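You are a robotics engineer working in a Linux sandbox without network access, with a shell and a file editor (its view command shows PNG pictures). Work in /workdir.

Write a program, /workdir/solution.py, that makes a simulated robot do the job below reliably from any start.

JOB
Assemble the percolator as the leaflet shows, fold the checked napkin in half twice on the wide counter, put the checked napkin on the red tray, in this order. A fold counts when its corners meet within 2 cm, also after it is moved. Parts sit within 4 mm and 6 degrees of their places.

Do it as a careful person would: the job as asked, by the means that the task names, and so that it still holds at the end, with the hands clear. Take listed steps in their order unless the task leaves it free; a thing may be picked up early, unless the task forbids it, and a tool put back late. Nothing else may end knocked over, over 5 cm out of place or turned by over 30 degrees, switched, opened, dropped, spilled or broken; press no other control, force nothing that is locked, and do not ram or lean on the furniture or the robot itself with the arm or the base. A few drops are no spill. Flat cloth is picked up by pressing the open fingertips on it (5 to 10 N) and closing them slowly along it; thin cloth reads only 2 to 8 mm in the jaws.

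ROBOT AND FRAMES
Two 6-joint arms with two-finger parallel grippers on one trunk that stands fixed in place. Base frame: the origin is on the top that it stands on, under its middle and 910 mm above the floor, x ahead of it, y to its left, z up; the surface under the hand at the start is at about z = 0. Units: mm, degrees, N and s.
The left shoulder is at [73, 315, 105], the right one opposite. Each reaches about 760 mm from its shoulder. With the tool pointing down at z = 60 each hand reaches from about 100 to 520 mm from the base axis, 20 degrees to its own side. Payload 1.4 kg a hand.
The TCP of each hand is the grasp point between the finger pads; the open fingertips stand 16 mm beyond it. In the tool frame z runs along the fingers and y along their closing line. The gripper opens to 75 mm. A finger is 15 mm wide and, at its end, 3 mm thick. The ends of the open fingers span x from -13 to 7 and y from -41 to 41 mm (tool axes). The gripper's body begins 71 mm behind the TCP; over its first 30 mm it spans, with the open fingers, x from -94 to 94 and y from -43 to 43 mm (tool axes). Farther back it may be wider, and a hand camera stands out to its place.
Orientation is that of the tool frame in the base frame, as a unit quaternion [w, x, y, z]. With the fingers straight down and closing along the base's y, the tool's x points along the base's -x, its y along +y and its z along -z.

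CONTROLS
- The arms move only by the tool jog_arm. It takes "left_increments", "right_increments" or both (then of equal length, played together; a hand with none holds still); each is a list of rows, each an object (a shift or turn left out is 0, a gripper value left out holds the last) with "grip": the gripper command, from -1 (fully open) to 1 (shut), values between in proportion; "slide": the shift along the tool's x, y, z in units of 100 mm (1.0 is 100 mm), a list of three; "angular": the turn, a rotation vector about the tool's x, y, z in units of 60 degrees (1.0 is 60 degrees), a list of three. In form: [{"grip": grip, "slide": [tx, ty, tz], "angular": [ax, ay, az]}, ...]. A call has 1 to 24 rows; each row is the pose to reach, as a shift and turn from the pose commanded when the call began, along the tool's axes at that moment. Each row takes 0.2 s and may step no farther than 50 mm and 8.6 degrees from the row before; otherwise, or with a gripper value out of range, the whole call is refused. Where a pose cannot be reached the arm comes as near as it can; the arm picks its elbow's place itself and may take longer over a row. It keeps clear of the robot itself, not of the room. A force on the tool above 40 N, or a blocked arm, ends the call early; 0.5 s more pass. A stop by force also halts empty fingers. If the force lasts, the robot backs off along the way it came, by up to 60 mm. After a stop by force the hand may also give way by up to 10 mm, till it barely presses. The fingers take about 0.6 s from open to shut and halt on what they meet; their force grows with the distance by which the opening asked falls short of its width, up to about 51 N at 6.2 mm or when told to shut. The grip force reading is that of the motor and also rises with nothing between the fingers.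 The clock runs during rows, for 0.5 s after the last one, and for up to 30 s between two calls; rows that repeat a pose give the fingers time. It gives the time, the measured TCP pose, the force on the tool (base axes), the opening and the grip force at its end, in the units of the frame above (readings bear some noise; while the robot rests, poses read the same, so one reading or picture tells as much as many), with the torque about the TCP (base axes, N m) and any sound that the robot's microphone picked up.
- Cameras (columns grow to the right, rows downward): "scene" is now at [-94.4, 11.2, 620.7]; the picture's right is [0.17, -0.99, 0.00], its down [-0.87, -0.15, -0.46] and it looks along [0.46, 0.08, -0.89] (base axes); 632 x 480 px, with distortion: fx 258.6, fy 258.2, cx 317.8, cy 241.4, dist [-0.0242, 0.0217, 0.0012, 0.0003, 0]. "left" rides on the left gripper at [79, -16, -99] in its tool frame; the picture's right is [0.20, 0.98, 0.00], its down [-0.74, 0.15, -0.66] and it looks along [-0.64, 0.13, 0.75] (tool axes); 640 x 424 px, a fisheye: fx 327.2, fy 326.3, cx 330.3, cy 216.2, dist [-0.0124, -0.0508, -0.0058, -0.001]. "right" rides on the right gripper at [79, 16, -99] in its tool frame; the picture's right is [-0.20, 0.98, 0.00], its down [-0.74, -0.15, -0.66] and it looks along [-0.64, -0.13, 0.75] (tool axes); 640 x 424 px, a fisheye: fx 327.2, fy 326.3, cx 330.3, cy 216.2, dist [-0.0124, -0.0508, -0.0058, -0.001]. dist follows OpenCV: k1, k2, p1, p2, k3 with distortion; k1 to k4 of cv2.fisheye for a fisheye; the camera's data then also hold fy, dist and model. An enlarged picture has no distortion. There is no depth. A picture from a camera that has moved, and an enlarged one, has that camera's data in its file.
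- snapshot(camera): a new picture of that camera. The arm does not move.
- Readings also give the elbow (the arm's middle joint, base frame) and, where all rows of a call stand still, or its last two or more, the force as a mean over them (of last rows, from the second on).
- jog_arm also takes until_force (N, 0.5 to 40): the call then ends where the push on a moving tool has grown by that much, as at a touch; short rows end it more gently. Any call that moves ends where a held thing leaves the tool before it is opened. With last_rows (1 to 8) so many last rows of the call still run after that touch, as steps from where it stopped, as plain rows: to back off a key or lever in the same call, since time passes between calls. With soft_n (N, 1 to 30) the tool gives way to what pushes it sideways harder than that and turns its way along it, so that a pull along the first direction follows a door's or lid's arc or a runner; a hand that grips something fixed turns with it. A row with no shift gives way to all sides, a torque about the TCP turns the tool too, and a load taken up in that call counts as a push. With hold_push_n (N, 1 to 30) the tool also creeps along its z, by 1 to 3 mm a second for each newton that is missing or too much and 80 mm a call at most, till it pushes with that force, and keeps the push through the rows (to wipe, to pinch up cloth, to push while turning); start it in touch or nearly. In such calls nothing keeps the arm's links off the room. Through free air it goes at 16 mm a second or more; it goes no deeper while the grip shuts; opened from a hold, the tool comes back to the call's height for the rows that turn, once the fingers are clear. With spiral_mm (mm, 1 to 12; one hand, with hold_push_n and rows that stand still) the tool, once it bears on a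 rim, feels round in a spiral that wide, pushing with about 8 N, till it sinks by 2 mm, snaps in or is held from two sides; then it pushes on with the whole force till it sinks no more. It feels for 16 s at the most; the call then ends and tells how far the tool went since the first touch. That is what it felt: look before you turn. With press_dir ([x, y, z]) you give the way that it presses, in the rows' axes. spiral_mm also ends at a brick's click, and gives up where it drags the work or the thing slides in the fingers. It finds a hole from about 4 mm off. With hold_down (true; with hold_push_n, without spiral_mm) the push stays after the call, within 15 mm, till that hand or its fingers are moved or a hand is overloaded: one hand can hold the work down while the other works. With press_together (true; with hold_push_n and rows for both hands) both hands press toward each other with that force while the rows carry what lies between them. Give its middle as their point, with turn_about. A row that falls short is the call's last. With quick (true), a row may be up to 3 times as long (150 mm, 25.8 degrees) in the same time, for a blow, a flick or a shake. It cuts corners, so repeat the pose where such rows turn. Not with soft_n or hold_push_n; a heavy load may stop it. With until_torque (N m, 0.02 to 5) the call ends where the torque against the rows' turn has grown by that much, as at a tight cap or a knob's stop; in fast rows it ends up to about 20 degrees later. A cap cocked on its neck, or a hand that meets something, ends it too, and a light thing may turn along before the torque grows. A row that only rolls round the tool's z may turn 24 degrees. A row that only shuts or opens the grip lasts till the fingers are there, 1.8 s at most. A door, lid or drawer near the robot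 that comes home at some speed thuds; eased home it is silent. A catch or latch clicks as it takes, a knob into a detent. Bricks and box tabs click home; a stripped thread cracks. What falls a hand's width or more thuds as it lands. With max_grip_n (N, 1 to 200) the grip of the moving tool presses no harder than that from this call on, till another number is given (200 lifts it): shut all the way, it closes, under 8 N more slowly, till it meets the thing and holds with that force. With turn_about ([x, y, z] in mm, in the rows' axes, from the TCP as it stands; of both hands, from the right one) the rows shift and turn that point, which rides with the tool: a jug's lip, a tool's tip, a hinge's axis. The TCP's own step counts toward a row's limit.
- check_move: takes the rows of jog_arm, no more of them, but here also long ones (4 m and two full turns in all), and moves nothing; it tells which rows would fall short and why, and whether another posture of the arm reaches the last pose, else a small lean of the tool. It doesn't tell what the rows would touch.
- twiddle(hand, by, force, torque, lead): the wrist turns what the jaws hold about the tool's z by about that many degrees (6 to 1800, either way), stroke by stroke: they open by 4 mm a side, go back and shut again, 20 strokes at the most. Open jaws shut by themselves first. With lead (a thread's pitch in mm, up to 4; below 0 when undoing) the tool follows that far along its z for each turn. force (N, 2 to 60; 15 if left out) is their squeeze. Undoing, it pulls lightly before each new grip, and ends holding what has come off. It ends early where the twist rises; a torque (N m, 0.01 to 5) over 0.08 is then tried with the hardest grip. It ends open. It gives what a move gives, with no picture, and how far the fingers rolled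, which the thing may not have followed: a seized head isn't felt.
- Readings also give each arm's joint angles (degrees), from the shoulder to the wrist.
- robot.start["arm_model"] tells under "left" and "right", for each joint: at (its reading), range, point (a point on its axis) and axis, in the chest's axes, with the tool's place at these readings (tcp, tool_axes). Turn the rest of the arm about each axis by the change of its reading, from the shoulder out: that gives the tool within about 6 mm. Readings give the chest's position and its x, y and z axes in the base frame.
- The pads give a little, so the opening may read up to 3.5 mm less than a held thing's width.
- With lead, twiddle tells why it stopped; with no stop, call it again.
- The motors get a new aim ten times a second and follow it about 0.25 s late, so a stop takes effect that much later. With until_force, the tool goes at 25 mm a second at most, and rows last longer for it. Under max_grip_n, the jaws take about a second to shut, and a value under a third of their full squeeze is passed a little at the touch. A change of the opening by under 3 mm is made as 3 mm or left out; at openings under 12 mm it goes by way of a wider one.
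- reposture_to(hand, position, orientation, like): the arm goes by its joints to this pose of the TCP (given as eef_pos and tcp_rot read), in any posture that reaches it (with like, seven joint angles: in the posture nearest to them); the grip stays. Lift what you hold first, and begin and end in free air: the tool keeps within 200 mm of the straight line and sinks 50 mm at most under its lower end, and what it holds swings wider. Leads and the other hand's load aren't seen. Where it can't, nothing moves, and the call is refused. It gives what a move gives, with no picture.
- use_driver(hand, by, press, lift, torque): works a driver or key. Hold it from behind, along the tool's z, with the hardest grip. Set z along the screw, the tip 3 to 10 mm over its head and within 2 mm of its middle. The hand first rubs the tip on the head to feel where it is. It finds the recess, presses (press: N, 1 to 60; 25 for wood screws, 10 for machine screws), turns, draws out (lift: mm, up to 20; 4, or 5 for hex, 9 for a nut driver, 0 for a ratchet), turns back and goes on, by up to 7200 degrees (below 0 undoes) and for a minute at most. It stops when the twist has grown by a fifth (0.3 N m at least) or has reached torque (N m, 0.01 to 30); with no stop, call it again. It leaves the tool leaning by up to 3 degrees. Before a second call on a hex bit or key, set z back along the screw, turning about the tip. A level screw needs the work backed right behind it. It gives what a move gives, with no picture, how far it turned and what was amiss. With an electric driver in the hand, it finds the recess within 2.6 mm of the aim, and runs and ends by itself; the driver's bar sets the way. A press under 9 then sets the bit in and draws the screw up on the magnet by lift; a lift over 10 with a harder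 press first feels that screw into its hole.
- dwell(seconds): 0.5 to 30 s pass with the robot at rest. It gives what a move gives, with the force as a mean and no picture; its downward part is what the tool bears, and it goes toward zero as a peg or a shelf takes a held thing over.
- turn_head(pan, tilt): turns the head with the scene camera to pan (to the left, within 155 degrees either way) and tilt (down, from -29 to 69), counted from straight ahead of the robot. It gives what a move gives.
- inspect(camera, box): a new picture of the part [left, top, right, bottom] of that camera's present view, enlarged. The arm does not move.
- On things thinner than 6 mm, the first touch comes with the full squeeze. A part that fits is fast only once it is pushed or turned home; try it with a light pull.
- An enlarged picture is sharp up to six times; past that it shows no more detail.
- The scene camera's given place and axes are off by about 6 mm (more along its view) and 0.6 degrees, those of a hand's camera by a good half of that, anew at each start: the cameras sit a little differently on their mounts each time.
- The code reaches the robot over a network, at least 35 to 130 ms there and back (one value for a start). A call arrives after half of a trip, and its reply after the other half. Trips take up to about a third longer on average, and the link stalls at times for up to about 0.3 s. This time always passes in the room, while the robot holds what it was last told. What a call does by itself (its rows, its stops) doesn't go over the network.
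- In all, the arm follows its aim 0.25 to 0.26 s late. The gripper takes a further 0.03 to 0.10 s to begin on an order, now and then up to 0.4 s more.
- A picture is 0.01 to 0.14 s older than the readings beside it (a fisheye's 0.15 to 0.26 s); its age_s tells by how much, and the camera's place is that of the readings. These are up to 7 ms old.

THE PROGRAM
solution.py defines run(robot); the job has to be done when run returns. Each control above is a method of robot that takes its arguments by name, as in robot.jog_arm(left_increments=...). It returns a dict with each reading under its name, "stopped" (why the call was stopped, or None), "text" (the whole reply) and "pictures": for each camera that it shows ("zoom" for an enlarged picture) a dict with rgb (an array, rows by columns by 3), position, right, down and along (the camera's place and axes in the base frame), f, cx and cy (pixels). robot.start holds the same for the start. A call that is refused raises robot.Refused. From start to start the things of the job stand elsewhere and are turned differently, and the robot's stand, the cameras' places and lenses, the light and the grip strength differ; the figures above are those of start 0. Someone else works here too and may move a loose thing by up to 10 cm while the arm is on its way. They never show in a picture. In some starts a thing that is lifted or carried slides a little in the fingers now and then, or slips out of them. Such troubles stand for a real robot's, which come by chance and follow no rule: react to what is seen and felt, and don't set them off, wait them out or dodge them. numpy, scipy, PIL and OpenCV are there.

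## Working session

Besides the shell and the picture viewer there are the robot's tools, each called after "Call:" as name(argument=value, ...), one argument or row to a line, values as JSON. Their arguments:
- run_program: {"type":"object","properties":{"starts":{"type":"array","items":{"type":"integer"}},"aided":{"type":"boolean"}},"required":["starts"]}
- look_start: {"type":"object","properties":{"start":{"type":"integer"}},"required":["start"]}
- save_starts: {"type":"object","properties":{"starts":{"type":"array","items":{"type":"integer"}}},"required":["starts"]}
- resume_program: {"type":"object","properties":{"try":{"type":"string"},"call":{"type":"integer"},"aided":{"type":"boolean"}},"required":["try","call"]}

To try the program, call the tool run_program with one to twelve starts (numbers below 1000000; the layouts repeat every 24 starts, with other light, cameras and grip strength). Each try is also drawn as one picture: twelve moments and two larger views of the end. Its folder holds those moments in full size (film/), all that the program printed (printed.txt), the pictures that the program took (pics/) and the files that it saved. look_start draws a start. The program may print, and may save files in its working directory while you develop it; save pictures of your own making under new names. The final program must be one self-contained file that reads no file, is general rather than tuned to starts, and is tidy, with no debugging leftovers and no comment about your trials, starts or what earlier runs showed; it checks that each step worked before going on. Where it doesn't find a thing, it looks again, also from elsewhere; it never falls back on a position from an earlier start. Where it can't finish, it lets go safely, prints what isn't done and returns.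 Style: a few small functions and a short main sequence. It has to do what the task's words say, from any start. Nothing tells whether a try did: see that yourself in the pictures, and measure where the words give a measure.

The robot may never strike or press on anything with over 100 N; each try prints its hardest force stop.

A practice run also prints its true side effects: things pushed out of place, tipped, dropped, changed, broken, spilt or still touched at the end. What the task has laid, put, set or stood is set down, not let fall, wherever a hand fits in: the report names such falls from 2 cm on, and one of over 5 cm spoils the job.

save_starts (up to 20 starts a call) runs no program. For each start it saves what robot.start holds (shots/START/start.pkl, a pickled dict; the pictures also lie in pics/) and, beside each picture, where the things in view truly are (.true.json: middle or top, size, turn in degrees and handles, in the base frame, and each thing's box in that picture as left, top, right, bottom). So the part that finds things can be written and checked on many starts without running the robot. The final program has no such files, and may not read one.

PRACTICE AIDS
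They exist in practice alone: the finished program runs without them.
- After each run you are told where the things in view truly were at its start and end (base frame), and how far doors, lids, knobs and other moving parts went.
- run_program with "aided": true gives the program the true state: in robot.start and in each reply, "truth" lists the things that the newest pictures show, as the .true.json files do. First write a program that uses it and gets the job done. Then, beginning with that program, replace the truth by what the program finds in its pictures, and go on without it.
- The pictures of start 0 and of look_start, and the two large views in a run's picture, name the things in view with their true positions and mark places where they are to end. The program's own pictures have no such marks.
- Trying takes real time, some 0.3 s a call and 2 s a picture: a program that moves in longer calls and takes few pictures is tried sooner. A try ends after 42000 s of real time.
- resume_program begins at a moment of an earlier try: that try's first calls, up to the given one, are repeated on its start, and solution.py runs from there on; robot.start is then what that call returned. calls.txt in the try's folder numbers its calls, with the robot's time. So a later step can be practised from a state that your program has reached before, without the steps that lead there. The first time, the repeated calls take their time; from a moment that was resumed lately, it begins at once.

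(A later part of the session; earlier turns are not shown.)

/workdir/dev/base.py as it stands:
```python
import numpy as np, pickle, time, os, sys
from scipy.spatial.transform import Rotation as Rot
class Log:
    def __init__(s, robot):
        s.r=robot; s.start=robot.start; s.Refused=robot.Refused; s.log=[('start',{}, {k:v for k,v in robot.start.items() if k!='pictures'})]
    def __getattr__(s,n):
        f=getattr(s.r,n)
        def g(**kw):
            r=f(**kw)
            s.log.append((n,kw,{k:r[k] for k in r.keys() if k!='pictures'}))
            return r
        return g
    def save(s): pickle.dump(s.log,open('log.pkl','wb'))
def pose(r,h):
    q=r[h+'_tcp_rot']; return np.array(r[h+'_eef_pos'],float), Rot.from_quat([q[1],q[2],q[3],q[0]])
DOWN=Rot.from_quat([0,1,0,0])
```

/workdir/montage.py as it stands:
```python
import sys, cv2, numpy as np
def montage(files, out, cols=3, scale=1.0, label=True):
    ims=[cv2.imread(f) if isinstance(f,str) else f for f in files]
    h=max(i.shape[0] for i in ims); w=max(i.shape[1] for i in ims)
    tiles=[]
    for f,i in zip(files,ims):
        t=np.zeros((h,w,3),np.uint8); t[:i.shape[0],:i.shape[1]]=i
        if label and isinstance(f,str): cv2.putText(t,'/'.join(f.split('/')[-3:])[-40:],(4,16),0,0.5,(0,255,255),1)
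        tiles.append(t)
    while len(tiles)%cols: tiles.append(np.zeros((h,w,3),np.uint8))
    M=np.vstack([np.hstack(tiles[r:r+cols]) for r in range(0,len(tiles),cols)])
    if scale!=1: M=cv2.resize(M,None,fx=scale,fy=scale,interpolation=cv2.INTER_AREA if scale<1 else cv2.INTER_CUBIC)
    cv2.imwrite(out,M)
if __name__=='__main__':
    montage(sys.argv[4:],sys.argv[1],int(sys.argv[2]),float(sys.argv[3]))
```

```bash
cd /workdir; cat dev/cam.py; cat solution.py; cat show.sh; cat layouts.txt
```

```text
import numpy as np, cv2, json
from kin import *
from scipy.optimize import least_squares
from scipy import ndimage as ndi
class View:
    def __init__(s,d):
        s.rgb=d['rgb']; s.f=np.array([d['f'],d.get('fy',d['f'])]); s.c=np.array([d['cx'],d['cy']])
        s.model=d.get('model'); s.k=np.array(d.get('dist',[]),float)
        s.T=rigid(Rot.from_matrix(np.array([d['right'],d['down'],d['along']]).T).as_matrix(),d['position'])
    def local(s,C):
        if s.model=='fisheye':
            r=np.hypot(C[...,0],C[...,1])+1e-9; t=np.arctan2(r,C[...,2]); t2=np.minimum(t,1.3)**2; k=s.k
            xy=C[...,:2]*(t*(1+t2*(k[0]+t2*(k[1]+t2*(k[2]+t2*k[3]))))/r)[...,None]
        else:
            xy=C[...,:2]/np.maximum(C[...,2:],1e-3)
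            if s.model=='radial':
                k=s.k; x,y=xy[...,0],xy[...,1]; r2=x*x+y*y; g=1+r2*(k[0]+r2*(k[1]+r2*k[4]))
                xy=np.stack([x*g+2*k[2]*x*y+k[3]*(r2+2*x*x), y*g+k[2]*(r2+2*y*y)+2*k[3]*x*y],-1)
        return xy*s.f+s.c
    def px(s,P,T=None):
        T=s.T if T is None else T
        return s.local((np.asarray(P,float)-T[:3,3])@T[:3,:3])
    def ray(s,uv,T=None):
        T=s.T if T is None else T
        uv=np.asarray(uv,float); p=uv.reshape(-1,1,2); K=np.array([[s.f[0],0,s.c[0]],[0,s.f[1],s.c[1]],[0,0,1]])
        if s.model=='fisheye': xy=cv2.fisheye.undistortPoints(p,K,s.k)
        elif s.model=='radial': xy=cv2.undistortPoints(p,K,s.k)
        else: xy=(p-s.c)/s.f
        d=np.c_[xy.reshape(-1,2),np.ones(len(p))]@T[:3,:3].T
        return (d/np.linalg.norm(d,axis=1,keepdims=True)).reshape(uv.shape[:-1]+(3,))
    def on_plane(s,uv,z,T=None):
        T=s.T if T is None else T
        d=s.ray(uv,T); return T[:3,3]+d*((z-T[2,3])/d[...,2:])
def load(png):
    d=json.load(open(png[:-4]+'.json')); d['rgb']=cv2.imread(png)[...,::-1].copy(); return View(d)
def circle(c,r,n=60):
    a=np.linspace(0,2*np.pi,n,endpoint=False); return np.asarray(c,float)+r*np.c_[np.cos(a),np.sin(a),0*a]
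def draw(im,uv,col=(0,255,255),r=1):
    for u,v in np.reshape(uv,(-1,2)):
        if abs(u)<5000 and abs(v)<5000: cv2.circle(im,(int(round(u*8)),int(round(v*8))),int(r*8),col,-1,cv2.LINE_AA,3)
def truth(s):
    T={}
    for c in ['scene','left','right']:
        for t in json.load(open(f'/workdir/shots/{s%24}/pics/000_{c}.true.json'))['things']:
            if 'centre' in t: T[t['name']]=t
    return T

def sample(img,uv):
    uv=np.asarray(uv,np.float32); sh=uv.shape[:-1]; m=uv.reshape(-1,sh[-1],2)
    out=cv2.remap(img,m[...,0],m[...,1],cv2.INTER_LINEAR,borderMode=cv2.BORDER_CONSTANT,borderValue=(np.nan,)*4)
    return out.reshape(sh+img.shape[2:])
def normals(uv):
    t=np.roll(uv,-1,-2)-np.roll(uv,1,-2); n=np.stack([t[...,1],-t[...,0]],-1); n/=np.linalg.norm(n,axis=-1,keepdims=True)+1e-9
    s=np.sign(np.sum((uv-uv.mean(-2,keepdims=True))*n,axis=(-1,-2),keepdims=True)); return n*s
def edge_offsets(img,uv,n,w,pol=0):
    t=np.arange(-w-1,w+1.01,0.5); prof=sample(img,uv[:,None]+t[None,:,None]*n[:,None])
    g=prof[:,2:]-prof[:,:-2]; t=t[1:-1]
    g=np.linalg.norm(g,axis=-1) if g.ndim==3 else (np.abs(g) if pol==0 else g*pol)
    g=np.nan_to_num(g); k=np.argmax((g*np.exp(-0.5*(t/w)**2))[:,1:-1],1)+1; i=np.arange(len(k))
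    a,b,c=g[i,k-1],g[i,k],g[i,k+1]
    return t[k]+0.5*np.clip(0.5*(a-c)/np.minimum(a-2*b+c,-1e-9),-1,1), b
def fit(v,curves,x0,sig,ws,dbg=None):
    """curves(x) -> list of (uv, img, pol, keep)"""
    x=np.array(x0,float); x0=x.copy(); sig=np.array(sig,float)
    for w in ws:
        C=curves(x); tg=[]
        for uv,img,pol,keep in C:
            n=normals(uv); d,s=edge_offsets(img,uv,n,w,pol)
            ok=(s>0.3*np.percentile(s,70))&(s>0)&keep
            tg.append((uv+d[:,None]*n,n,ok))
        def res(x):
            return np.concatenate([np.sum((c[0]-t)*n,1)[ok] for c,(t,n,ok) in zip(curves(x),tg)])
        for it in range(3):
            r=res(x); Jm=np.array([(res(x+1e-3*s*e)-r)/1e-3 for s,e in zip(sig,np.eye(len(x)))]).T
            W=1/(1+(r/max(0.25*w,0.5))**2)**2/max(0.25*w,0.5)**2*0.3
            x=x-sig*np.linalg.solve((Jm.T*W)@Jm+np.eye(len(x)),(Jm.T*W)@r+(x-x0)/sig)
    r=res(x)
    if dbg is not None:
        for (t,n,ok),c in zip(tg,curves(x)): draw(dbg,c[0],(0,255,255),1); draw(dbg,t[ok],(255,0,0),1)
    return x,r
import sys; sys.path.insert(0,'/workdir/dev')
from base import Log
from rig import *
H=('left','right')
def run(robot):
    robot=Log(robot); G=Rig(robot); C=nap(robot.start); V=variant()
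    sv=View(robot.start['pictures']['scene']); cc=sv.px([330,-210,0]); s=sv.f[0]/270
    def shot(tag):
        r=robot.inspect(camera='scene',box=[int(cc[0]-125*s),int(cc[1]-105*s),int(cc[0]+125*s),int(cc[1]+85*s)]); c=nap(r); say(tag,c.astype(int).tolist(),[np.round(G.T(h)[:3,3]).astype(int).tolist() for h in H],[G.r[h+'_width'] for h in H]); return c
    u=unit(C[3]-C[0]+C[2]-C[1]); v=np.array([-u[1],u[0],0]); a=deg(u)
    w,inx,iny,Y0,Y1=[(30,12,14,(-90,-90),(-90,-90)),(35,14,14,(-135,-45),(-70,-90)),(30,14,14,(0,0),(0,0)),(45,22,16,(-90,-90),(-90,-90))][V]
    side={'left':1,'right':-1}; src={'left':0,'right':1}; dst={'left':3,'right':2}; idx={'left':0,'right':1}
    pit={'left':10,'right':25}
    G.lift(['left'],80); G.go({'left':G.at('left',[270,330,210],15)}); G.go({'left':G.at('left',[230,40,210],15)})
    P={h:C[src[h]]+u*inx-v*side[h]*iny for h in H}
    for z in (90,28,26):
        G.go({h:reach(G,h,np.r_[P[h][:2],z],a+Y0[idx[h]],pit[h]) for h in H},grip=w)
    for h in H: robot.snapshot(camera=h)
    pinch(G,H,w)
    C1=shot('pinched'); S={h:G.T(h)[:3,3] for h in H}
    def pose(h,p,t): return reach(G,h,p,a+Y0[idx[h]]+(Y1[idx[h]]-Y0[idx[h]])*t,pit[h])
    top={h:np.r_[(P[h]-u*25)[:2],S[h][2]+165] for h in H}
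    G.go({h:[pose(h,S[h]+(top[h]-S[h])*t,t/2) for t in np.linspace(0,1,5)[1:]] for h in H},step=15)
    C1=shot('top')
    def arc(h,t):
        e=C1[dst[h]]-u*inx-v*side[h]*iny; p=top[h]+(e-top[h])*(np.sin(t)+2*t/np.pi)/2; p[2]=S[h][2]+6+159*(np.cos(t)+1-2*t/np.pi)/2
        return pose(h,p,0.5+t/np.pi)
    G.go({h:[arc(h,t) for t in np.linspace(0,1,9)[1:]*np.pi/2] for h in H},step=15); shot('arc')
    G.jaws(H,[30]*4); shot('open')
    G.go({h:pose(h,G.T(h)[:3,3]+[0,0,70],1) for h in H})
    for h in H: robot.snapshot(camera=h)
    G.go({h:G.at(h,G.T(h)[:3,3]*[1,1,0]+[0,0,220],30) for h in H})
    G.go({'left':G.at('left',[300,300,220],20),'right':G.at('right',[480,-330,260],45)}); shot('end')
    robot.save()
#!/bin/bash
# show.sh cols scale pattern : montage over all dirs of last run
cd /workdir; n=$(ls -d runs/* | tail -1 | sed 's/runs\///;s/_.*//'); f=""
for d in $(ls -dv runs/${n}_*); do echo "== $d"; cat $d/out.txt 2>/dev/null | cut -c1-240; f="$f $(ls $d/pics/*.png | tail -n +4 | grep -E "${3:-.}")"; done
python3 montage.py pics/m.png $1 $2 $f
--- 0 [209.0, 517.0, 112.1] [398.6, -296.5, 118.4] [9.7, 62.4] [0.0, -0.1, 105.1]
    percolator [365.0, 108.0, 58.0] [139.0, 84.0, 115.0] 176.0 
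    pump stem [224.0, 380.0, 56.0] [74.0, 74.0, 104.0] 122.0 
    coil spring [305.0, 354.0, 12.0] [15.0, 15.0, 16.0] 122.0 
    coffee strainer [285.0, 269.0, 22.0] [58.0, 57.0, 36.0] 122.0 
    spreader disc [397.0, 338.0, 10.0] [60.0, 60.0, 12.0] 122.0 
    percolator lid [326.0, 440.0, 24.0] [86.0, 86.0, 39.0] 122.0 
    checked napkin [422.0, -206.0, 0.0] None None [[238.0, -36.0, 1.0], [255.0, -379.0, 1.0], [597.0, -368.0, 1.0], [579.0, -26.0, 1.0]]
    red tray [307.0, 360.0, 6.0] [260.0, 260.0, 12.0] 122.0 
    microwave door [481.0, -493.0, 144.0] None None 
    orange t-shirt [195.0, 794.0, 2.0] None None 
--- 1 [397.2, 296.3, 112.7] [398.7, -296.0, 118.5] [3.4, 64.1] [0.0, -0.1, 104.9]
    percolator [271.0, 50.0, 58.0] [139.0, 84.0, 115.0] -2.0 
    pump stem [380.0, 369.0, 56.0] [74.0, 74.0, 104.0] 3.0 
    coil spring [319.0, 310.0, 12.0] [15.0, 15.0, 16.0] 3.0 
    coffee strainer [254.0, 368.0, 22.0] [58.0, 57.0, 36.0] 3.0 
    spreader disc [261.0, 237.0, 10.0] [60.0, 60.0, 12.0] 3.0 
    percolator lid [385.0, 251.0, 24.0] [86.0, 86.0, 39.0] 3.0 
    checked napkin [390.0, -229.0, 0.0] None None [[187.0, -82.0, 1.0], [245.0, -421.0, 1.0], [583.0, -370.0, 1.0], [525.0, -31.0, 1.0]]
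    red tray [324.0, 306.0, 6.0] [260.0, 260.0, 12.0] 3.0 
    microwave door [481.0, -543.0, 144.0] None None 
    percolator leaflet [699.0, 154.0, 133.0] [420.0, 193.0, 265.0] -96.0 
    splint basket [630.0, 630.0, 43.0] [218.0, 288.0, 85.0] -180.0 
--- 2 [397.5, 296.5, 101.1] [397.9, -296.0, 115.7] [1.7, 62.1] [0.1, 0.0, 105.2]
    percolator [431.0, 58.0, 58.0] [139.0, 84.0, 115.0] 157.0 
    pump stem [255.0, 235.0, 56.0] [74.0, 74.0, 104.0] 179.0 
    coil spring [320.0, 289.0, 12.0] [15.0, 15.0, 16.0] 179.0 
    coffee strainer [381.0, 226.0, 22.0] [58.0, 57.0, 36.0] 179.0 
    spreader disc [383.0, 358.0, 10.0] [60.0, 60.0, 12.0] 179.0 
    percolator lid [259.0, 353.0, 24.0] [86.0, 86.0, 39.0] 179.0 
    checked napkin [412.0, -269.0, 0.0] None None [[240.0, -87.0, 1.0], [234.0, -430.0, 1.0], [575.0, -442.0, 1.0], [582.0, -100.0, 1.0]]
    red tray [316.0, 294.0, 6.0] [260.0, 260.0, 12.0] 179.0 
    microwave door [481.0, -543.0, 144.0] None None 
    percolator leaflet [741.0, 104.0, 133.0] [420.0, 193.0, 265.0] -89.0 
    splint basket [630.0, 630.0, 43.0] [218.0, 288.0, 85.0] -180.0 
--- 3 [198.3, 524.4, 115.0] [395.0, -296.3, 122.4] [9.9, 63.4] [-0.1, -0.1, 105.0]
    percolator [441.0, 120.0, 58.0] [139.0, 84.0, 115.0] -131.0 
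    pump stem [281.0, 349.0, 56.0] [74.0, 74.0, 104.0] -178.0 
    coil spring [343.0, 408.0, 12.0] [15.0, 15.0, 16.0] -178.0 
    coffee strainer [407.0, 349.0, 22.0] [58.0, 57.0, 36.0] -178.0 
    spreader disc [402.0, 480.0, 10.0] [60.0, 60.0, 12.0] -178.0 
    percolator lid [278.0, 467.0, 24.0] [86.0, 86.0, 39.0] -178.0 
    checked napkin [392.0, -166.0, 0.0] None None [[164.0, -63.0, 1.0], [288.0, -384.0, 1.0], [609.0, -266.0, 1.0], [486.0, 54.0, 1.0]]
    red tray [339.0, 412.0, 6.0] [260.0, 260.0, 12.0] -178.0 
    microwave door [481.0, -493.0, 144.0] None None 
    orange t-shirt [195.0, 794.0, 2.0] None None 
--- 4 [207.8, 518.6, 125.0] [398.1, -296.6, 126.6] [4.5, 64.3] [-0.2, -0.2, 105.0]
    percolator [410.0, 139.0, 58.0] [139.0, 84.0, 115.0] -155.0 
    pump stem [406.0, 322.0, 56.0] [74.0, 74.0, 104.0] -88.0 
    coil spring [348.0, 385.0, 12.0] [15.0, 15.0, 16.0] -88.0 
    coffee strainer [408.0, 449.0, 22.0] [58.0, 57.0, 36.0] -88.0 
    spreader disc [276.0, 445.0, 10.0] [60.0, 60.0, 12.0] -88.0 
    percolator lid [288.0, 321.0, 24.0] [86.0, 86.0, 39.0] -88.0 
    checked napkin [375.0, -202.0, 0.0] None None [[186.0, -38.0, 1.0], [214.0, -380.0, 1.0], [555.0, -359.0, 1.0], [527.0, -17.0, 1.0]]
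    red tray [344.0, 381.0, 6.0] [260.0, 260.0, 12.0] -88.0 
    microwave door [481.0, -543.0, 144.0] None None 
    orange t-shirt [195.0, 744.0, 2.0] None None 
--- 5 [254.9, 597.3, 88.9] [398.5, -296.2, 118.3] [11.6, 63.7] [-0.1, 0.0, 105.0]
    percolator [386.0, 98.0, 58.0] [139.0, 84.0, 115.0] -168.0 
    pump stem [278.0, 461.0, 56.0] [74.0, 74.0, 104.0] 86.0 
    coil spring [329.0, 393.0, 12.0] [15.0, 15.0, 16.0] 86.0 
    coffee strainer [263.0, 336.0, 22.0] [58.0, 57.0, 36.0] 86.0 
    spreader disc [394.0, 326.0, 10.0] [60.0, 60.0, 12.0] 86.0 
    percolator lid [395.0, 450.0, 24.0] [86.0, 86.0, 39.0] 86.0 
    checked napkin [353.0, -197.0, 0.0] None None [[136.0, -73.0, 1.0], [228.0, -403.0, 1.0], [560.0, -318.0, 1.0], [468.0, 12.0, 1.0]]
    red tray [333.0, 397.0, 6.0] [260.0, 260.0, 12.0] 86.0 
    microwave door [481.0, -493.0, 144.0] None None 
    orange t-shirt [195.0, 794.0, 2.0] None None 
--- 6 [204.2, 519.7, 111.5] [398.7, -296.2, 118.3] [11.4, 61.6] [0.0, -0.0, 105.1]
    percolator [397.0, 113.0, 58.0] [139.0, 84.0, 115.0] 34.0 
    pump stem [277.0, 458.0, 56.0] [74.0, 74.0, 104.0] 101.0 
    coil spring [344.0, 405.0, 12.0] [15.0, 15.0, 16.0] 101.0 
    coffee strainer [295.0, 333.0, 22.0] [58.0, 57.0, 36.0] 101.0 
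    spreader disc [425.0, 357.0, 10.0] [60.0, 60.0, 12.0] 101.0 
    percolator lid [393.0, 478.0, 24.0] [86.0, 86.0, 39.0] 101.0 
    checked napkin [400.0, -146.0, 0.0] None None [[220.0, 28.0, 1.0], [229.0, -316.0, 1.0], [571.0, -312.0, 1.0], [562.0, 31.0, 1.0]]
    red tray [347.0, 410.0, 6.0] [260.0, 260.0, 12.0] 101.0 
    microwave door [481.0, -493.0, 144.0] None None 
    orange t-shirt [195.0, 794.0, 2.0] None None 
--- 7 [398.1, 296.1, 112.6] [398.1, -296.6, 119.3] [9.1, 62.3] [0.0, 0.1, 105.2]
    percolator [326.0, 106.0, 58.0] [139.0, 84.0, 115.0] -173.0 
    pump stem [414.0, 278.0, 56.0] [74.0, 74.0, 104.0] -81.0 
    coil spring [348.0, 333.0, 12.0] [15.0, 15.0, 16.0] -81.0 
    coffee strainer [400.0, 404.0, 22.0] [58.0, 57.0, 36.0] -81.0 
    spreader disc [270.0, 384.0, 10.0] [60.0, 60.0, 12.0] -81.0 
    percolator lid [297.0, 262.0, 24.0] [86.0, 86.0, 39.0] -81.0 
    checked napkin [375.0, -177.0, 0.0] None None [[173.0, -30.0, 1.0], [229.0, -368.0, 1.0], [568.0, -318.0, 1.0], [511.0, 20.0, 1.0]]
    red tray [345.0, 328.0, 6.0] [260.0, 260.0, 12.0] -81.0 
    microwave door [481.0, -493.0, 144.0] None None 
    percolator leaflet [659.0, 262.0, 133.0] [420.0, 193.0, 265.0] -88.0 
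--- 8 [398.4, 296.1, 112.0] [398.4, -296.2, 118.3] [3.2, 65.0] [0.1, 0.0, 104.9]
    percolator [333.0, 38.0, 58.0] [139.0, 84.0, 115.0] 175.0 
    pump stem [242.0, 242.0, 56.0] [74.0, 74.0, 104.0] 173.0 
    coil spring [312.0, 290.0, 12.0] [15.0, 15.0, 16.0] 173.0 
    coffee strainer [366.0, 221.0, 22.0] [58.0, 57.0, 36.0] 173.0 
    spreader disc [382.0, 352.0, 10.0] [60.0, 60.0, 12.0] 173.0 
    percolator lid [258.0, 359.0, 24.0] [86.0, 86.0, 39.0] 173.0 
    checked napkin [330.0, -194.0, 0.0] None None [[121.0, -56.0, 1.0], [193.0, -391.0, 1.0], [529.0, -326.0, 1.0], [457.0, 9.0, 1.0]]
    red tray [309.0, 294.0, 6.0] [260.0, 260.0, 12.0] 173.0 
    microwave door [431.0, -543.0, 144.0] None None 
    percolator leaflet [671.0, 124.0, 133.0] [420.0, 193.0, 265.0] -88.0 
    splint basket [580.0, 630.0, 43.0] [218.0, 288.0, 85.0] -180.0 
--- 9 [213.4, 515.2, 124.5] [397.6, -296.7, 126.3] [11.2, 65.8] [-0.1, 0.1, 105.0]
    percolator [412.0, 113.0, 58.0] [139.0, 84.0, 115.0] 174.0 
    pump stem [229.0, 399.0, 56.0] [74.0, 74.0, 104.0] 104.0 
    coil spring [299.0, 351.0, 12.0] [15.0, 15.0, 16.0] 104.0 
    coffee strainer [253.0, 276.0, 22.0] [58.0, 57.0, 36.0] 104.0 
    spreader disc [381.0, 307.0, 10.0] [60.0, 60.0, 12.0] 104.0 
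    percolator lid [344.0, 426.0, 24.0] [86.0, 86.0, 39.0] 104.0 
    checked napkin [390.0, -178.0, 0.0] None None [[193.0, -23.0, 1.0], [237.0, -364.0, 1.0], [577.0, -326.0, 1.0], [533.0, 14.0, 1.0]]
    microwave door [481.0, -493.0, 144.0] None None 
    red tray [301.0, 355.0, 6.0] [260.0, 260.0, 12.0] 104.0 
    orange t-shirt [195.0, 794.0, 2.0] None None 
--- 10 [192.1, 628.8, 111.2] [398.4, -296.7, 118.4] [16.7, 66.7] [0.1, -0.1, 105.0]
    percolator [355.0, 202.0, 58.0] [139.0, 84.0, 115.0] 6.0 
    pump stem [195.0, 376.0, 56.0] [74.0, 74.0, 104.0] 176.0 
    coil spring [263.0, 428.0, 12.0] [15.0, 15.0, 16.0] 176.0 
    coffee strainer [320.0, 362.0, 22.0] [58.0, 57.0, 36.0] 176.0 
    spreader disc [329.0, 494.0, 10.0] [60.0, 60.0, 12.0] 176.0 
    percolator lid [205.0, 494.0, 24.0] [86.0, 86.0, 39.0] 176.0 
    checked napkin [373.0, -142.0, 0.0] None None [[209.0, 47.0, 1.0], [188.0, -295.0, 1.0], [529.0, -323.0, 1.0], [550.0, 19.0, 1.0]]
    microwave door [481.0, -443.0, 144.0] None None 
    red tray [259.0, 432.0, 6.0] [260.0, 260.0, 12.0] 176.0 
    orange t-shirt [195.0, 844.0, 2.0] None None 
    toaster cancel button [-10.0, -445.0, 38.0] None None 
--- 11 [397.5, 296.0, 113.3] [396.7, -297.2, 120.1] [11.5, 66.4] [0.1, -0.2, 105.1]
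    percolator [404.0, 77.0, 58.0] [139.0, 84.0, 115.0] 5.0 
    pump stem [363.0, 315.0, 56.0] [74.0, 74.0, 104.0] -113.0 
    coil spring [336.0, 396.0, 12.0] [15.0, 15.0, 16.0] -113.0 
    coffee strainer [417.0, 429.0, 22.0] [58.0, 57.0, 36.0] -113.0 
    spreader disc [295.0, 480.0, 10.0] [60.0, 60.0, 12.0] -113.0 
    percolator lid [254.0, 362.0, 24.0] [86.0, 86.0, 39.0] -113.0 
    checked napkin [370.0, -179.0, 0.0] None None [[169.0, -30.0, 1.0], [223.0, -369.0, 1.0], [562.0, -322.0, 1.0], [508.0, 17.0, 1.0]]
    red tray [330.0, 393.0, 6.0] [260.0, 260.0, 12.0] -113.0 
    microwave door [481.0, -493.0, 144.0] None None 
    percolator leaflet [710.0, 234.0, 133.0] [420.0, 193.0, 265.0] -89.0 
--- 12 [398.9, 296.8, 111.9] [398.1, -296.5, 118.7] [-3.0, 62.2] [0.1, 0.1, 105.0]
    percolator [433.0, 56.0, 58.0] [139.0, 84.0, 115.0] -111.0 
    pump stem [369.0, 349.0, 56.0] [74.0, 74.0, 104.0] -7.0 
    coil spring [298.0, 301.0, 12.0] [15.0, 15.0, 16.0] -7.0 
    coffee strainer [244.0, 371.0, 22.0] [58.0, 57.0, 36.0] -7.0 
    spreader disc [228.0, 240.0, 10.0] [60.0, 60.0, 12.0] -7.0 
    percolator lid [352.0, 232.0, 24.0] [86.0, 86.0, 39.0] -7.0 
    checked napkin [359.0, -247.0, 0.0] None None [[177.0, -76.0, 1.0], [191.0, -419.0, 1.0], [532.0, -411.0, 1.0], [518.0, -68.0, 1.0]]
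    red tray [302.0, 297.0, 6.0] [260.0, 260.0, 12.0] -7.0 
    microwave door [481.0, -593.0, 144.0] None None 
    splint basket [630.0, 580.0, 43.0] [218.0, 288.0, 85.0] -180.0 
    percolator leaflet [723.0, 89.0, 133.0] [420.0, 193.0, 265.0] -81.0 
--- 13 [203.4, 519.4, 111.8] [398.2, -296.5, 116.0] [9.7, 63.9] [-0.0, -0.1, 105.1]
    percolator [338.0, 90.0, 58.0] [139.0, 84.0, 115.0] 171.0 
    pump stem [395.0, 305.0, 56.0] [74.0, 74.0, 104.0] -78.0 
    coil spring [327.0, 356.0, 12.0] [15.0, 15.0, 16.0] -78.0 
    coffee strainer [375.0, 429.0, 22.0] [58.0, 57.0, 36.0] -78.0 
    spreader disc [245.0, 402.0, 10.0] [60.0, 60.0, 12.0] -78.0 
    percolator lid [279.0, 283.0, 24.0] [86.0, 86.0, 39.0] -78.0 
    checked napkin [426.0, -171.0, 0.0] None None [[266.0, 22.0, 1.0], [237.0, -320.0, 1.0], [577.0, -355.0, 1.0], [606.0, -14.0, 1.0]]
    microwave door [481.0, -493.0, 144.0] None None 
    red tray [324.0, 351.0, 6.0] [260.0, 260.0, 12.0] -78.0 
    orange t-shirt [195.0, 794.0, 2.0] None None 
--- 14 [397.6, 296.3, 112.0] [399.2, -296.2, 118.3] [-5.4, 62.7] [0.1, -0.1, 105.2]
    percolator [438.0, 12.0, 58.0] [139.0, 84.0, 115.0] 94.0 
    pump stem [498.0, 330.0, 56.0] [74.0, 74.0, 104.0] 14.0 
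    coil spring [449.0, 260.0, 12.0] [15.0, 15.0, 16.0] 14.0 
    coffee strainer [374.0, 305.0, 22.0] [58.0, 57.0, 36.0] 14.0 
    spreader disc [406.0, 177.0, 10.0] [60.0, 60.0, 12.0] 14.0 
    percolator lid [524.0, 215.0, 24.0] [86.0, 86.0, 39.0] 14.0 
    checked napkin [421.0, -301.0, 0.0] None None [[258.0, -111.0, 1.0], [235.0, -453.0, 1.0], [575.0, -483.0, 1.0], [599.0, -141.0, 1.0]]
    red tray [454.0, 257.0, 6.0] [260.0, 260.0, 12.0] 14.0 
    microwave door [481.0, -593.0, 144.0] None None 
    splint basket [630.0, 580.0, 43.0] [218.0, 288.0, 85.0] -180.0 
    percolator leaflet [737.0, -13.0, 133.0] [420.0, 193.0, 265.0] -90.0 
--- 15 [204.1, 520.9, 111.5] [398.4, -296.4, 117.8] [11.3, 62.6] [0.1, 0.2, 105.0]
    percolator [431.0, 76.0, 58.0] [139.0, 84.0, 115.0] 178.0 
    pump stem [247.0, 307.0, 56.0] [74.0, 74.0, 104.0] -166.0 
    coil spring [296.0, 377.0, 12.0] [15.0, 15.0, 16.0] -166.0 
    coffee strainer [371.0, 331.0, 22.0] [58.0, 57.0, 36.0] -166.0 
    spreader disc [340.0, 459.0, 10.0] [60.0, 60.0, 12.0] -166.0 
    percolator lid [222.0, 422.0, 24.0] [86.0, 86.0, 39.0] -166.0 
    checked napkin [406.0, -187.0, 0.0] None None [[267.0, 22.0, 1.0], [203.0, -315.0, 1.0], [537.0, -386.0, 1.0], [602.0, -49.0, 1.0]]
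    red tray [292.0, 380.0, 6.0] [260.0, 260.0, 12.0] -166.0 
    microwave door [481.0, -493.0, 144.0] None None 
    orange t-shirt [195.0, 794.0, 2.0] None None 
--- 16 [396.3, 296.7, 111.9] [398.5, -296.4, 117.9] [-3.5, 64.9] [-0.1, -0.1, 105.0]
    percolator [419.0, 35.0, 58.0] [139.0, 84.0, 115.0] -173.0 
    pump stem [414.0, 209.0, 56.0] [74.0, 74.0, 104.0] -82.0 
    coil spring [350.0, 265.0, 12.0] [15.0, 15.0, 16.0] -82.0 
    coffee strainer [403.0, 335.0, 22.0] [58.0, 57.0, 36.0] -82.0 
    spreader disc [272.0, 317.0, 10.0] [60.0, 60.0, 12.0] -82.0 
    percolator lid [296.0, 195.0, 24.0] [86.0, 86.0, 39.0] -82.0 
    checked napkin [323.0, -234.0, 0.0] None None [[143.0, -59.0, 1.0], [152.0, -402.0, 1.0], [494.0, -401.0, 1.0], [485.0, -58.0, 1.0]]
    red tray [346.0, 261.0, 6.0] [260.0, 260.0, 12.0] -82.0 
    microwave door [431.0, -593.0, 144.0] None None 
    percolator leaflet [646.0, 113.0, 133.0] [420.0, 193.0, 265.0] -83.0 
    splint basket [580.0, 580.0, 43.0] [218.0, 288.0, 85.0] -180.0 
--- 17 [397.8, 296.0, 117.3] [395.4, -297.0, 124.1] [9.1, 65.0] [-0.1, 0.1, 105.1]
    percolator [354.0, 130.0, 58.0] [139.0, 84.0, 115.0] -171.0 
    pump stem [406.0, 272.0, 56.0] [74.0, 74.0, 104.0] -91.0 
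    coil spring [351.0, 337.0, 12.0] [15.0, 15.0, 16.0] -91.0 
    coffee strainer [414.0, 398.0, 22.0] [58.0, 57.0, 36.0] -91.0 
    spreader disc [282.0, 400.0, 10.0] [60.0, 60.0, 12.0] -91.0 
    percolator lid [288.0, 276.0, 24.0] [86.0, 86.0, 39.0] -91.0 
    checked napkin [415.0, -180.0, 0.0] None None [[209.0, -39.0, 1.0], [275.0, -375.0, 1.0], [612.0, -316.0, 1.0], [545.0, 21.0, 1.0]]
    red tray [347.0, 333.0, 6.0] [260.0, 260.0, 12.0] -91.0 
    microwave door [481.0, -493.0, 144.0] None None 
    percolator leaflet [708.0, 161.0, 133.0] [420.0, 193.0, 265.0] -84.0 
--- 18 [397.0, 296.2, 111.9] [398.2, -296.7, 118.5] [4.0, 62.0] [-0.2, -0.0, 105.0]
    percolator [439.0, 66.0, 58.0] [139.0, 84.0, 115.0] 9.0 
    pump stem [260.0, 223.0, 56.0] [74.0, 74.0, 104.0] -161.0 
    coil spring [303.0, 296.0, 12.0] [15.0, 15.0, 16.0] -161.0 
    coffee strainer [381.0, 257.0, 22.0] [58.0, 57.0, 36.0] -161.0 
    spreader disc [339.0, 382.0, 10.0] [60.0, 60.0, 12.0] -161.0 
    percolator lid [224.0, 335.0, 24.0] [86.0, 86.0, 39.0] -161.0 
    checked napkin [376.0, -256.0, 0.0] None None [[175.0, -107.0, 1.0], [229.0, -446.0, 1.0], [568.0, -398.0, 1.0], [513.0, -60.0, 1.0]]
    red tray [297.0, 299.0, 6.0] [260.0, 260.0, 12.0] -161.0 
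    microwave door [481.0, -543.0, 144.0] None None 
    percolator leaflet [680.0, 210.0, 133.0] [420.0, 193.0, 265.0] -99.0 
    splint basket [630.0, 630.0, 43.0] [218.0, 288.0, 85.0] -180.0 
--- 19 [392.3, 296.2, 114.5] [398.3, -296.2, 118.4] [11.8, 64.1] [0.1, -0.2, 105.0]
    percolator [388.0, 103.0, 58.0] [139.0, 84.0, 115.0] 166.0 
    pump stem [425.0, 286.0, 56.0] [74.0, 74.0, 104.0] -82.0 
    coil spring [360.0, 342.0, 12.0] [15.0, 15.0, 16.0] -82.0 
    coffee strainer [413.0, 412.0, 22.0] [58.0, 57.0, 36.0] -82.0 
    spreader disc [282.0, 393.0, 10.0] [60.0, 60.0, 12.0] -82.0 
    percolator lid [308.0, 271.0, 24.0] [86.0, 86.0, 39.0] -82.0 
    checked napkin [341.0, -131.0, 0.0] None None [[161.0, 43.0, 1.0], [171.0, -301.0, 1.0], [512.0, -297.0, 1.0], [503.0, 46.0, 1.0]]
    red tray [357.0, 337.0, 6.0] [260.0, 260.0, 12.0] -82.0 
    microwave door [481.0, -493.0, 144.0] None None 
    percolator leaflet [654.0, 266.0, 133.0] [420.0, 193.0, 265.0] -99.0 
--- 20 [396.5, 296.2, 112.6] [397.1, -295.8, 119.5] [7.3, 60.6] [-0.2, -0.0, 104.7]
    percolator [371.0, 115.0, 58.0] [139.0, 84.0, 115.0] -5.0 
    pump stem [443.0, 285.0, 56.0] [74.0, 74.0, 104.0] -95.0 
    coil spring [392.0, 354.0, 12.0] [15.0, 15.0, 16.0] -95.0 
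    coffee strainer [459.0, 410.0, 22.0] [58.0, 57.0, 36.0] -95.0 
    spreader disc [328.0, 421.0, 10.0] [60.0, 60.0, 12.0] -95.0 
    percolator lid [325.0, 297.0, 24.0] [86.0, 86.0, 39.0] -95.0 
    checked napkin [362.0, -205.0, 0.0] None None [[216.0, -2.0, 1.0], [164.0, -341.0, 1.0], [500.0, -399.0, 1.0], [553.0, -60.0, 1.0]]
    red tray [388.0, 350.0, 6.0] [260.0, 260.0, 12.0] -95.0 
    microwave door [481.0, -493.0, 144.0] None None 
    percolator leaflet [692.0, 249.0, 133.0] [420.0, 193.0, 265.0] -83.0 
--- 21 [396.6, 296.7, 104.8] [400.6, -296.3, 116.3] [-2.5, 63.2] [0.1, 0.1, 105.0]
    percolator [325.0, 61.0, 58.0] [139.0, 84.0, 115.0] -16.0 
    pump stem [387.0, 220.0, 56.0] [74.0, 74.0, 104.0] -103.0 
    coil spring [347.0, 295.0, 12.0] [15.0, 15.0, 16.0] -103.0 
    coffee strainer [421.0, 341.0, 22.0] [58.0, 57.0, 36.0] -103.0 
    spreader disc [293.0, 371.0, 10.0] [60.0, 60.0, 12.0] -103.0 
    percolator lid [273.0, 248.0, 24.0] [86.0, 86.0, 39.0] -103.0 
    checked napkin [341.0, -267.0, 0.0] None None [[171.0, -83.0, 1.0], [161.0, -426.0, 1.0], [502.0, -443.0, 1.0], [512.0, -100.0, 1.0]]
    red tray [342.0, 292.0, 6.0] [260.0, 260.0, 12.0] -103.0 
    microwave door [481.0, -593.0, 144.0] None None 
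    percolator leaflet [683.0, 84.0, 133.0] [420.0, 193.0, 265.0] -89.0 
    splint basket [630.0, 580.0, 43.0] [218.0, 288.0, 85.0] -180.0 
--- 22 [213.6, 514.6, 123.7] [397.0, -295.7, 126.4] [9.0, 63.5] [0.0, 0.3, 105.0]
    percolator [402.0, 104.0, 58.0] [139.0, 84.0, 115.0] -158.0 
    pump stem [337.0, 450.0, 56.0] [74.0, 74.0, 104.0] 35.0 
    coil spring [316.0, 368.0, 12.0] [15.0, 15.0, 16.0] 35.0 
    coffee strainer [230.0, 383.0, 22.0] [58.0, 57.0, 36.0] 35.0 
    spreader disc [305.0, 275.0, 10.0] [60.0, 60.0, 12.0] 35.0 
    percolator lid [403.0, 352.0, 24.0] [86.0, 86.0, 39.0] 35.0 
    checked napkin [356.0, -162.0, 0.0] None None [[171.0, 7.0, 1.0], [190.0, -336.0, 1.0], [531.0, -324.0, 1.0], [513.0, 19.0, 1.0]]
    microwave door [481.0, -493.0, 144.0] None None 
    red tray [322.0, 367.0, 6.0] [260.0, 260.0, 12.0] 35.0 
    orange t-shirt [195.0, 794.0, 2.0] None None 
--- 23 [397.4, 296.6, 111.8] [397.7, -296.7, 118.4] [9.9, 64.0] [0.0, -0.0, 105.0]
    percolator [350.0, 80.0, 58.0] [139.0, 84.0, 115.0] 179.0 
    pump stem [251.0, 299.0, 56.0] [74.0, 74.0, 104.0] 170.0 
    coil spring [323.0, 344.0, 12.0] [15.0, 15.0, 16.0] 170.0 
    coffee strainer [374.0, 272.0, 22.0] [58.0, 57.0, 36.0] 170.0 
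    spreader disc [396.0, 403.0, 10.0] [60.0, 60.0, 12.0] 170.0 
    percolator lid [272.0, 415.0, 24.0] [86.0, 86.0, 39.0] 170.0 
    checked napkin [400.0, -146.0, 0.0] None None [[220.0, 28.0, 1.0], [229.0, -316.0, 1.0], [571.0, -312.0, 1.0], [562.0, 31.0, 1.0]]
    red tray [320.0, 348.0, 6.0] [260.0, 260.0, 12.0] 170.0 
    microwave door [481.0, -493.0, 144.0] None None 
    percolator leaflet [717.0, 97.0, 133.0] [420.0, 193.0, 265.0] -101.0 
--- 24 [208.9, 516.8, 112.2] [398.6, -296.2, 118.4] [12.7, 65.8] [0.1, 0.0, 104.9]
    percolator [365.0, 108.0, 58.0] [139.0, 84.0, 115.0] 176.0 
    pump stem [224.0, 380.0, 56.0] [74.0, 74.0, 104.0] 122.0 
    coil spring [305.0, 354.0, 12.0] [15.0, 15.0, 16.0] 122.0 
    coffee strainer [285.0, 269.0, 22.0] [58.0, 57.0, 36.0] 122.0 
    spreader disc [397.0, 338.0, 10.0] [60.0, 60.0, 12.0] 122.0 
    percolator lid [326.0, 440.0, 24.0] [86.0, 86.0, 39.0] 122.0 
    checked napkin [422.0, -206.0, 0.0] None None [[238.0, -36.0, 1.0], [255.0, -379.0, 1.0], [597.0, -368.0, 1.0], [579.0, -26.0, 1.0]]
    red tray [307.0, 360.0, 6.0] [260.0, 260.0, 12.0] 122.0 
    microwave door [481.0, -493.0, 144.0] None None 
    orange t-shirt [195.0, 794.0, 2.0] None None 
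--- 25 [397.1, 296.2, 113.0] [398.9, -296.2, 118.2] [3.6, 62.6] [-0.1, 0.1, 104.8]
    percolator [271.0, 50.0, 58.0] [139.0, 84.0, 115.0] -2.0 
    pump stem [380.0, 369.0, 56.0] [74.0, 74.0, 104.0] 3.0 
    coil spring [319.0, 310.0, 12.0] [15.0, 15.0, 16.0] 3.0 
    coffee strainer [254.0, 368.0, 22.0] [58.0, 57.0, 36.0] 3.0 
    spreader disc [261.0, 237.0, 10.0] [60.0, 60.0, 12.0] 3.0 
    percolator lid [385.0, 251.0, 24.0] [86.0, 86.0, 39.0] 3.0 
    checked napkin [390.0, -229.0, 0.0] None None [[187.0, -82.0, 1.0], [245.0, -421.0, 1.0], [583.0, -370.0, 1.0], [525.0, -31.0, 1.0]]
    red tray [324.0, 306.0, 6.0] [260.0, 260.0, 12.0] 3.0 
    microwave door [481.0, -543.0, 144.0] None None 
    percolator leaflet [699.0, 154.0, 133.0] [420.0, 193.0, 265.0] -96.0 
    splint basket [630.0, 630.0, 43.0] [218.0, 288.0, 85.0] -180.0 
--- 48 [208.9, 517.1, 112.3] [398.3, -296.5, 118.3] [12.0, 66.4] [-0.1, 0.0, 105.0]
    percolator [365.0, 108.0, 58.0] [139.0, 84.0, 115.0] 176.0 
    pump stem [224.0, 380.0, 56.0] [74.0, 74.0, 104.0] 122.0 
    coil spring [305.0, 354.0, 12.0] [15.0, 15.0, 16.0] 122.0 
    coffee strainer [285.0, 269.0, 22.0] [58.0, 57.0, 36.0] 122.0 
    spreader disc [397.0, 338.0, 10.0] [60.0, 60.0, 12.0] 122.0 
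    percolator lid [326.0, 440.0, 24.0] [86.0, 86.0, 39.0] 122.0 
    checked napkin [422.0, -206.0, 0.0] None None [[238.0, -36.0, 1.0], [255.0, -379.0, 1.0], [597.0, -368.0, 1.0], [579.0, -26.0, 1.0]]
    red tray [307.0, 360.0, 6.0] [260.0, 260.0, 12.0] 122.0 
    microwave door [481.0, -493.0, 144.0] None None 
    orange t-shirt [195.0, 794.0, 2.0] None None 
```

View /workdir/start0/pics/000_scene.png

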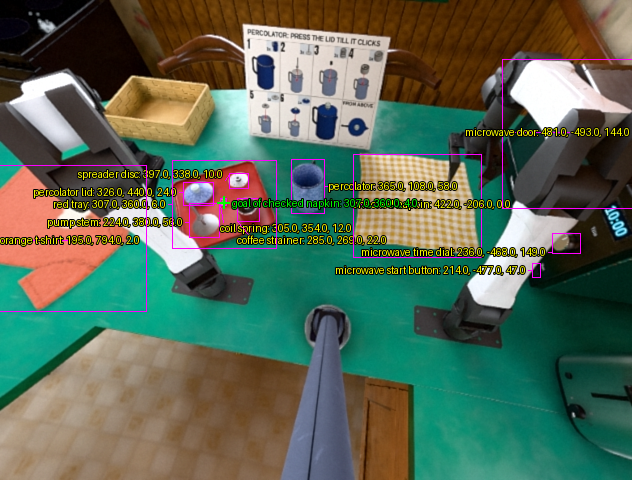

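```bash
cd /workdir; ls runs/011_start28 runs/011_start28/pics runs/006_start1/pics | head -120; nproc; free -g
```

```text
runs/006_start1/pics:
000_left.json
000_left.png
000_right.json
000_right.png
000_scene.json
000_scene.png
003_left.json
003_left.png
006_left.json
006_left.png
007_zoom.json
007_zoom.png
011_left.json
011_left.png
014_left.json
014_left.png
015_zoom.json
015_zoom.png
019_left.json
019_left.png
022_left.json
022_left.png
023_zoom.json
023_zoom.png
027_left.json
027_left.png
030_left.json
030_left.png
031_zoom.json
031_zoom.png
035_left.json
035_left.png
038_left.json
038_left.png
039_zoom.json
039_zoom.png
043_left.json
043_left.png
046_left.json
046_left.png
047_zoom.json
047_zoom.png
051_left.json
051_left.png
053_left.json
053_left.png
055_left.json
055_left.png
058_left.json
058_left.png
060_left.json
060_left.png
061_zoom.json
061_zoom.png
063_zoom.json
063_zoom.png

runs/011_start28:
calls.txt
film
film.png
log.pkl
out.txt
pics
printed.txt
solution.py

runs/011_start28/pics:
000_left.json
000_left.png
000_right.json
000_right.png
000_scene.json
000_scene.png
008_left.json
008_left.png
009_right.json
009_right.png
014_zoom.json
014_zoom.png
016_zoom.json
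016_zoom.png
020_zoom.json
020_zoom.png
022_zoom.json
022_zoom.png
024_left.json
024_left.png
025_right.json
025_right.png
029_zoom.json
029_zoom.png
2
               total        used        free      shared  buff/cache   available
Mem:               3           0           3           0           0           3
Swap:              0           0           0
```

```bash
cd /workdir; python3 montage.py pics/m.png 2 1 runs/011_start28/pics/008_left.png runs/011_start28/pics/009_right.png runs/011_start4/pics/008_left.png runs/011_start28/pics/000_right.png; cat runs/011_start28/pics/008_left.json
```

```text
{"position": [250.9, 30.2, 109.8], "right": [0.8659, -0.4991, -0.0335], "down": [-0.2919, -0.5585, 0.7764], "along": [-0.4062, -0.6625, -0.6294], "f": 327.2, "cx": 330.3, "cy": 216.2, "fy": 326.3, "dist": [-0.0124, -0.0508, -0.0058, -0.001], "model": "fisheye", "age_s": 0.172}[ WARN:0@0.027] global loadsave.cpp:275 findDecoder imread_('runs/011_start4/pics/008_left.png'): can't open/read file: check file path/integrity
Traceback (most recent call last):
  File "/workdir/montage.py", line 15, in <module>
    montage(sys.argv[4:],sys.argv[1],int(sys.argv[2]),float(sys.argv[3]))
    ~~~~~~~^^^^^^^^^^^^^^^^^^^^^^^^^^^^^^^^^^^^^^^^^^^^^^^^^^^^^^^^^^^^^^
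  File "/workdir/montage.py", line 4, in montage
    h=max(i.shape[0] for i in ims); w=max(i.shape[1] for i in ims)
  File "/workdir/montage.py", line 4, in <genexpr>
    h=max(i.shape[0] for i in ims); w=max(i.shape[1] for i in ims)
          ^^^^^^^
AttributeError: 'NoneType' object has no attribute 'shape'
```

View /workdir/pics/m.png

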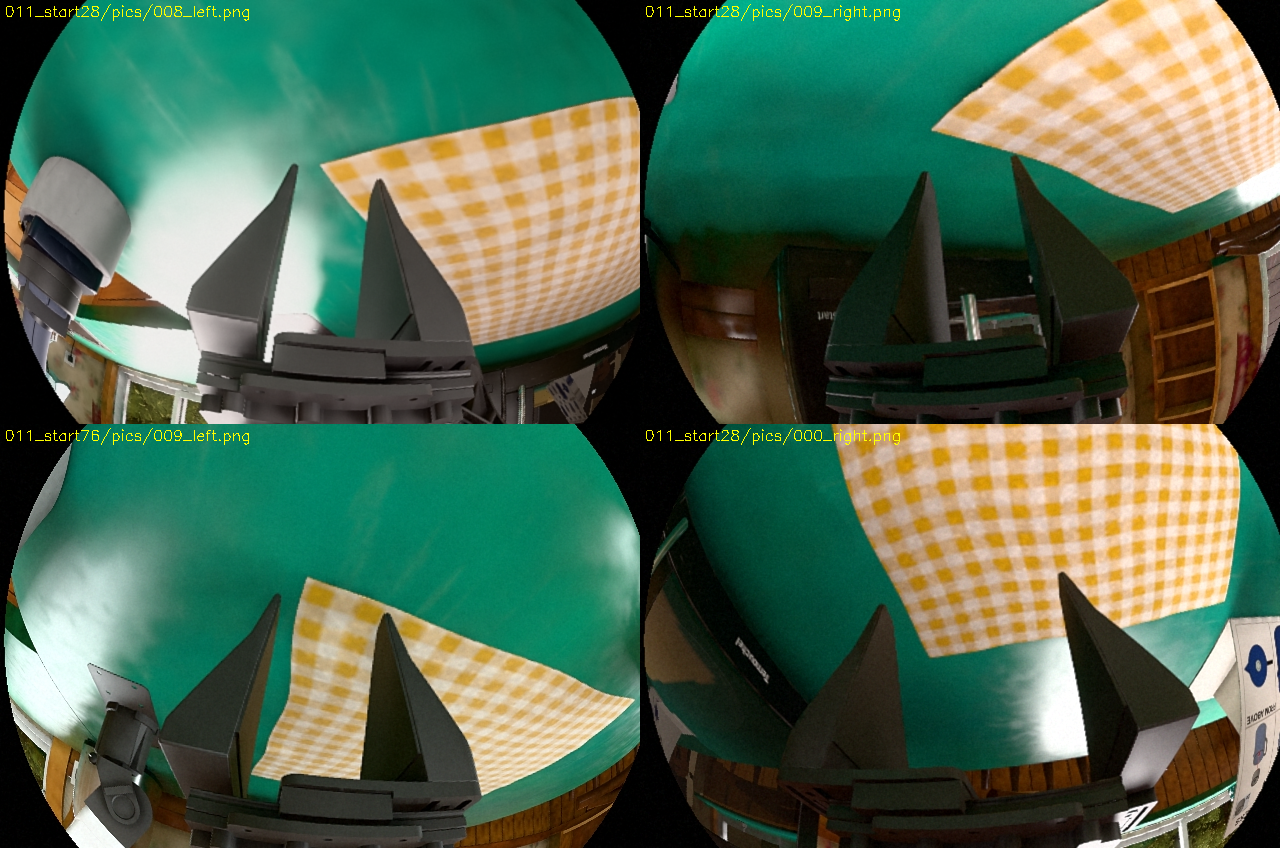

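```bash
cd /workdir; ls runs/011_start4/pics | head -12 | tr '\n' ' '; python3 montage.py pics/m.png 2 1 runs/011_start28/pics/008_left.png runs/011_start28/pics/009_right.png runs/011_start76/pics/00[6-9]_left.png runs/011_start28/pics/000_right.png
```

```text
000_left.json 000_left.png 000_right.json 000_right.png 000_scene.json 000_scene.png 009_left.json 009_left.png 010_right.json 010_right.png 014_zoom.json 014_zoom.png 
```

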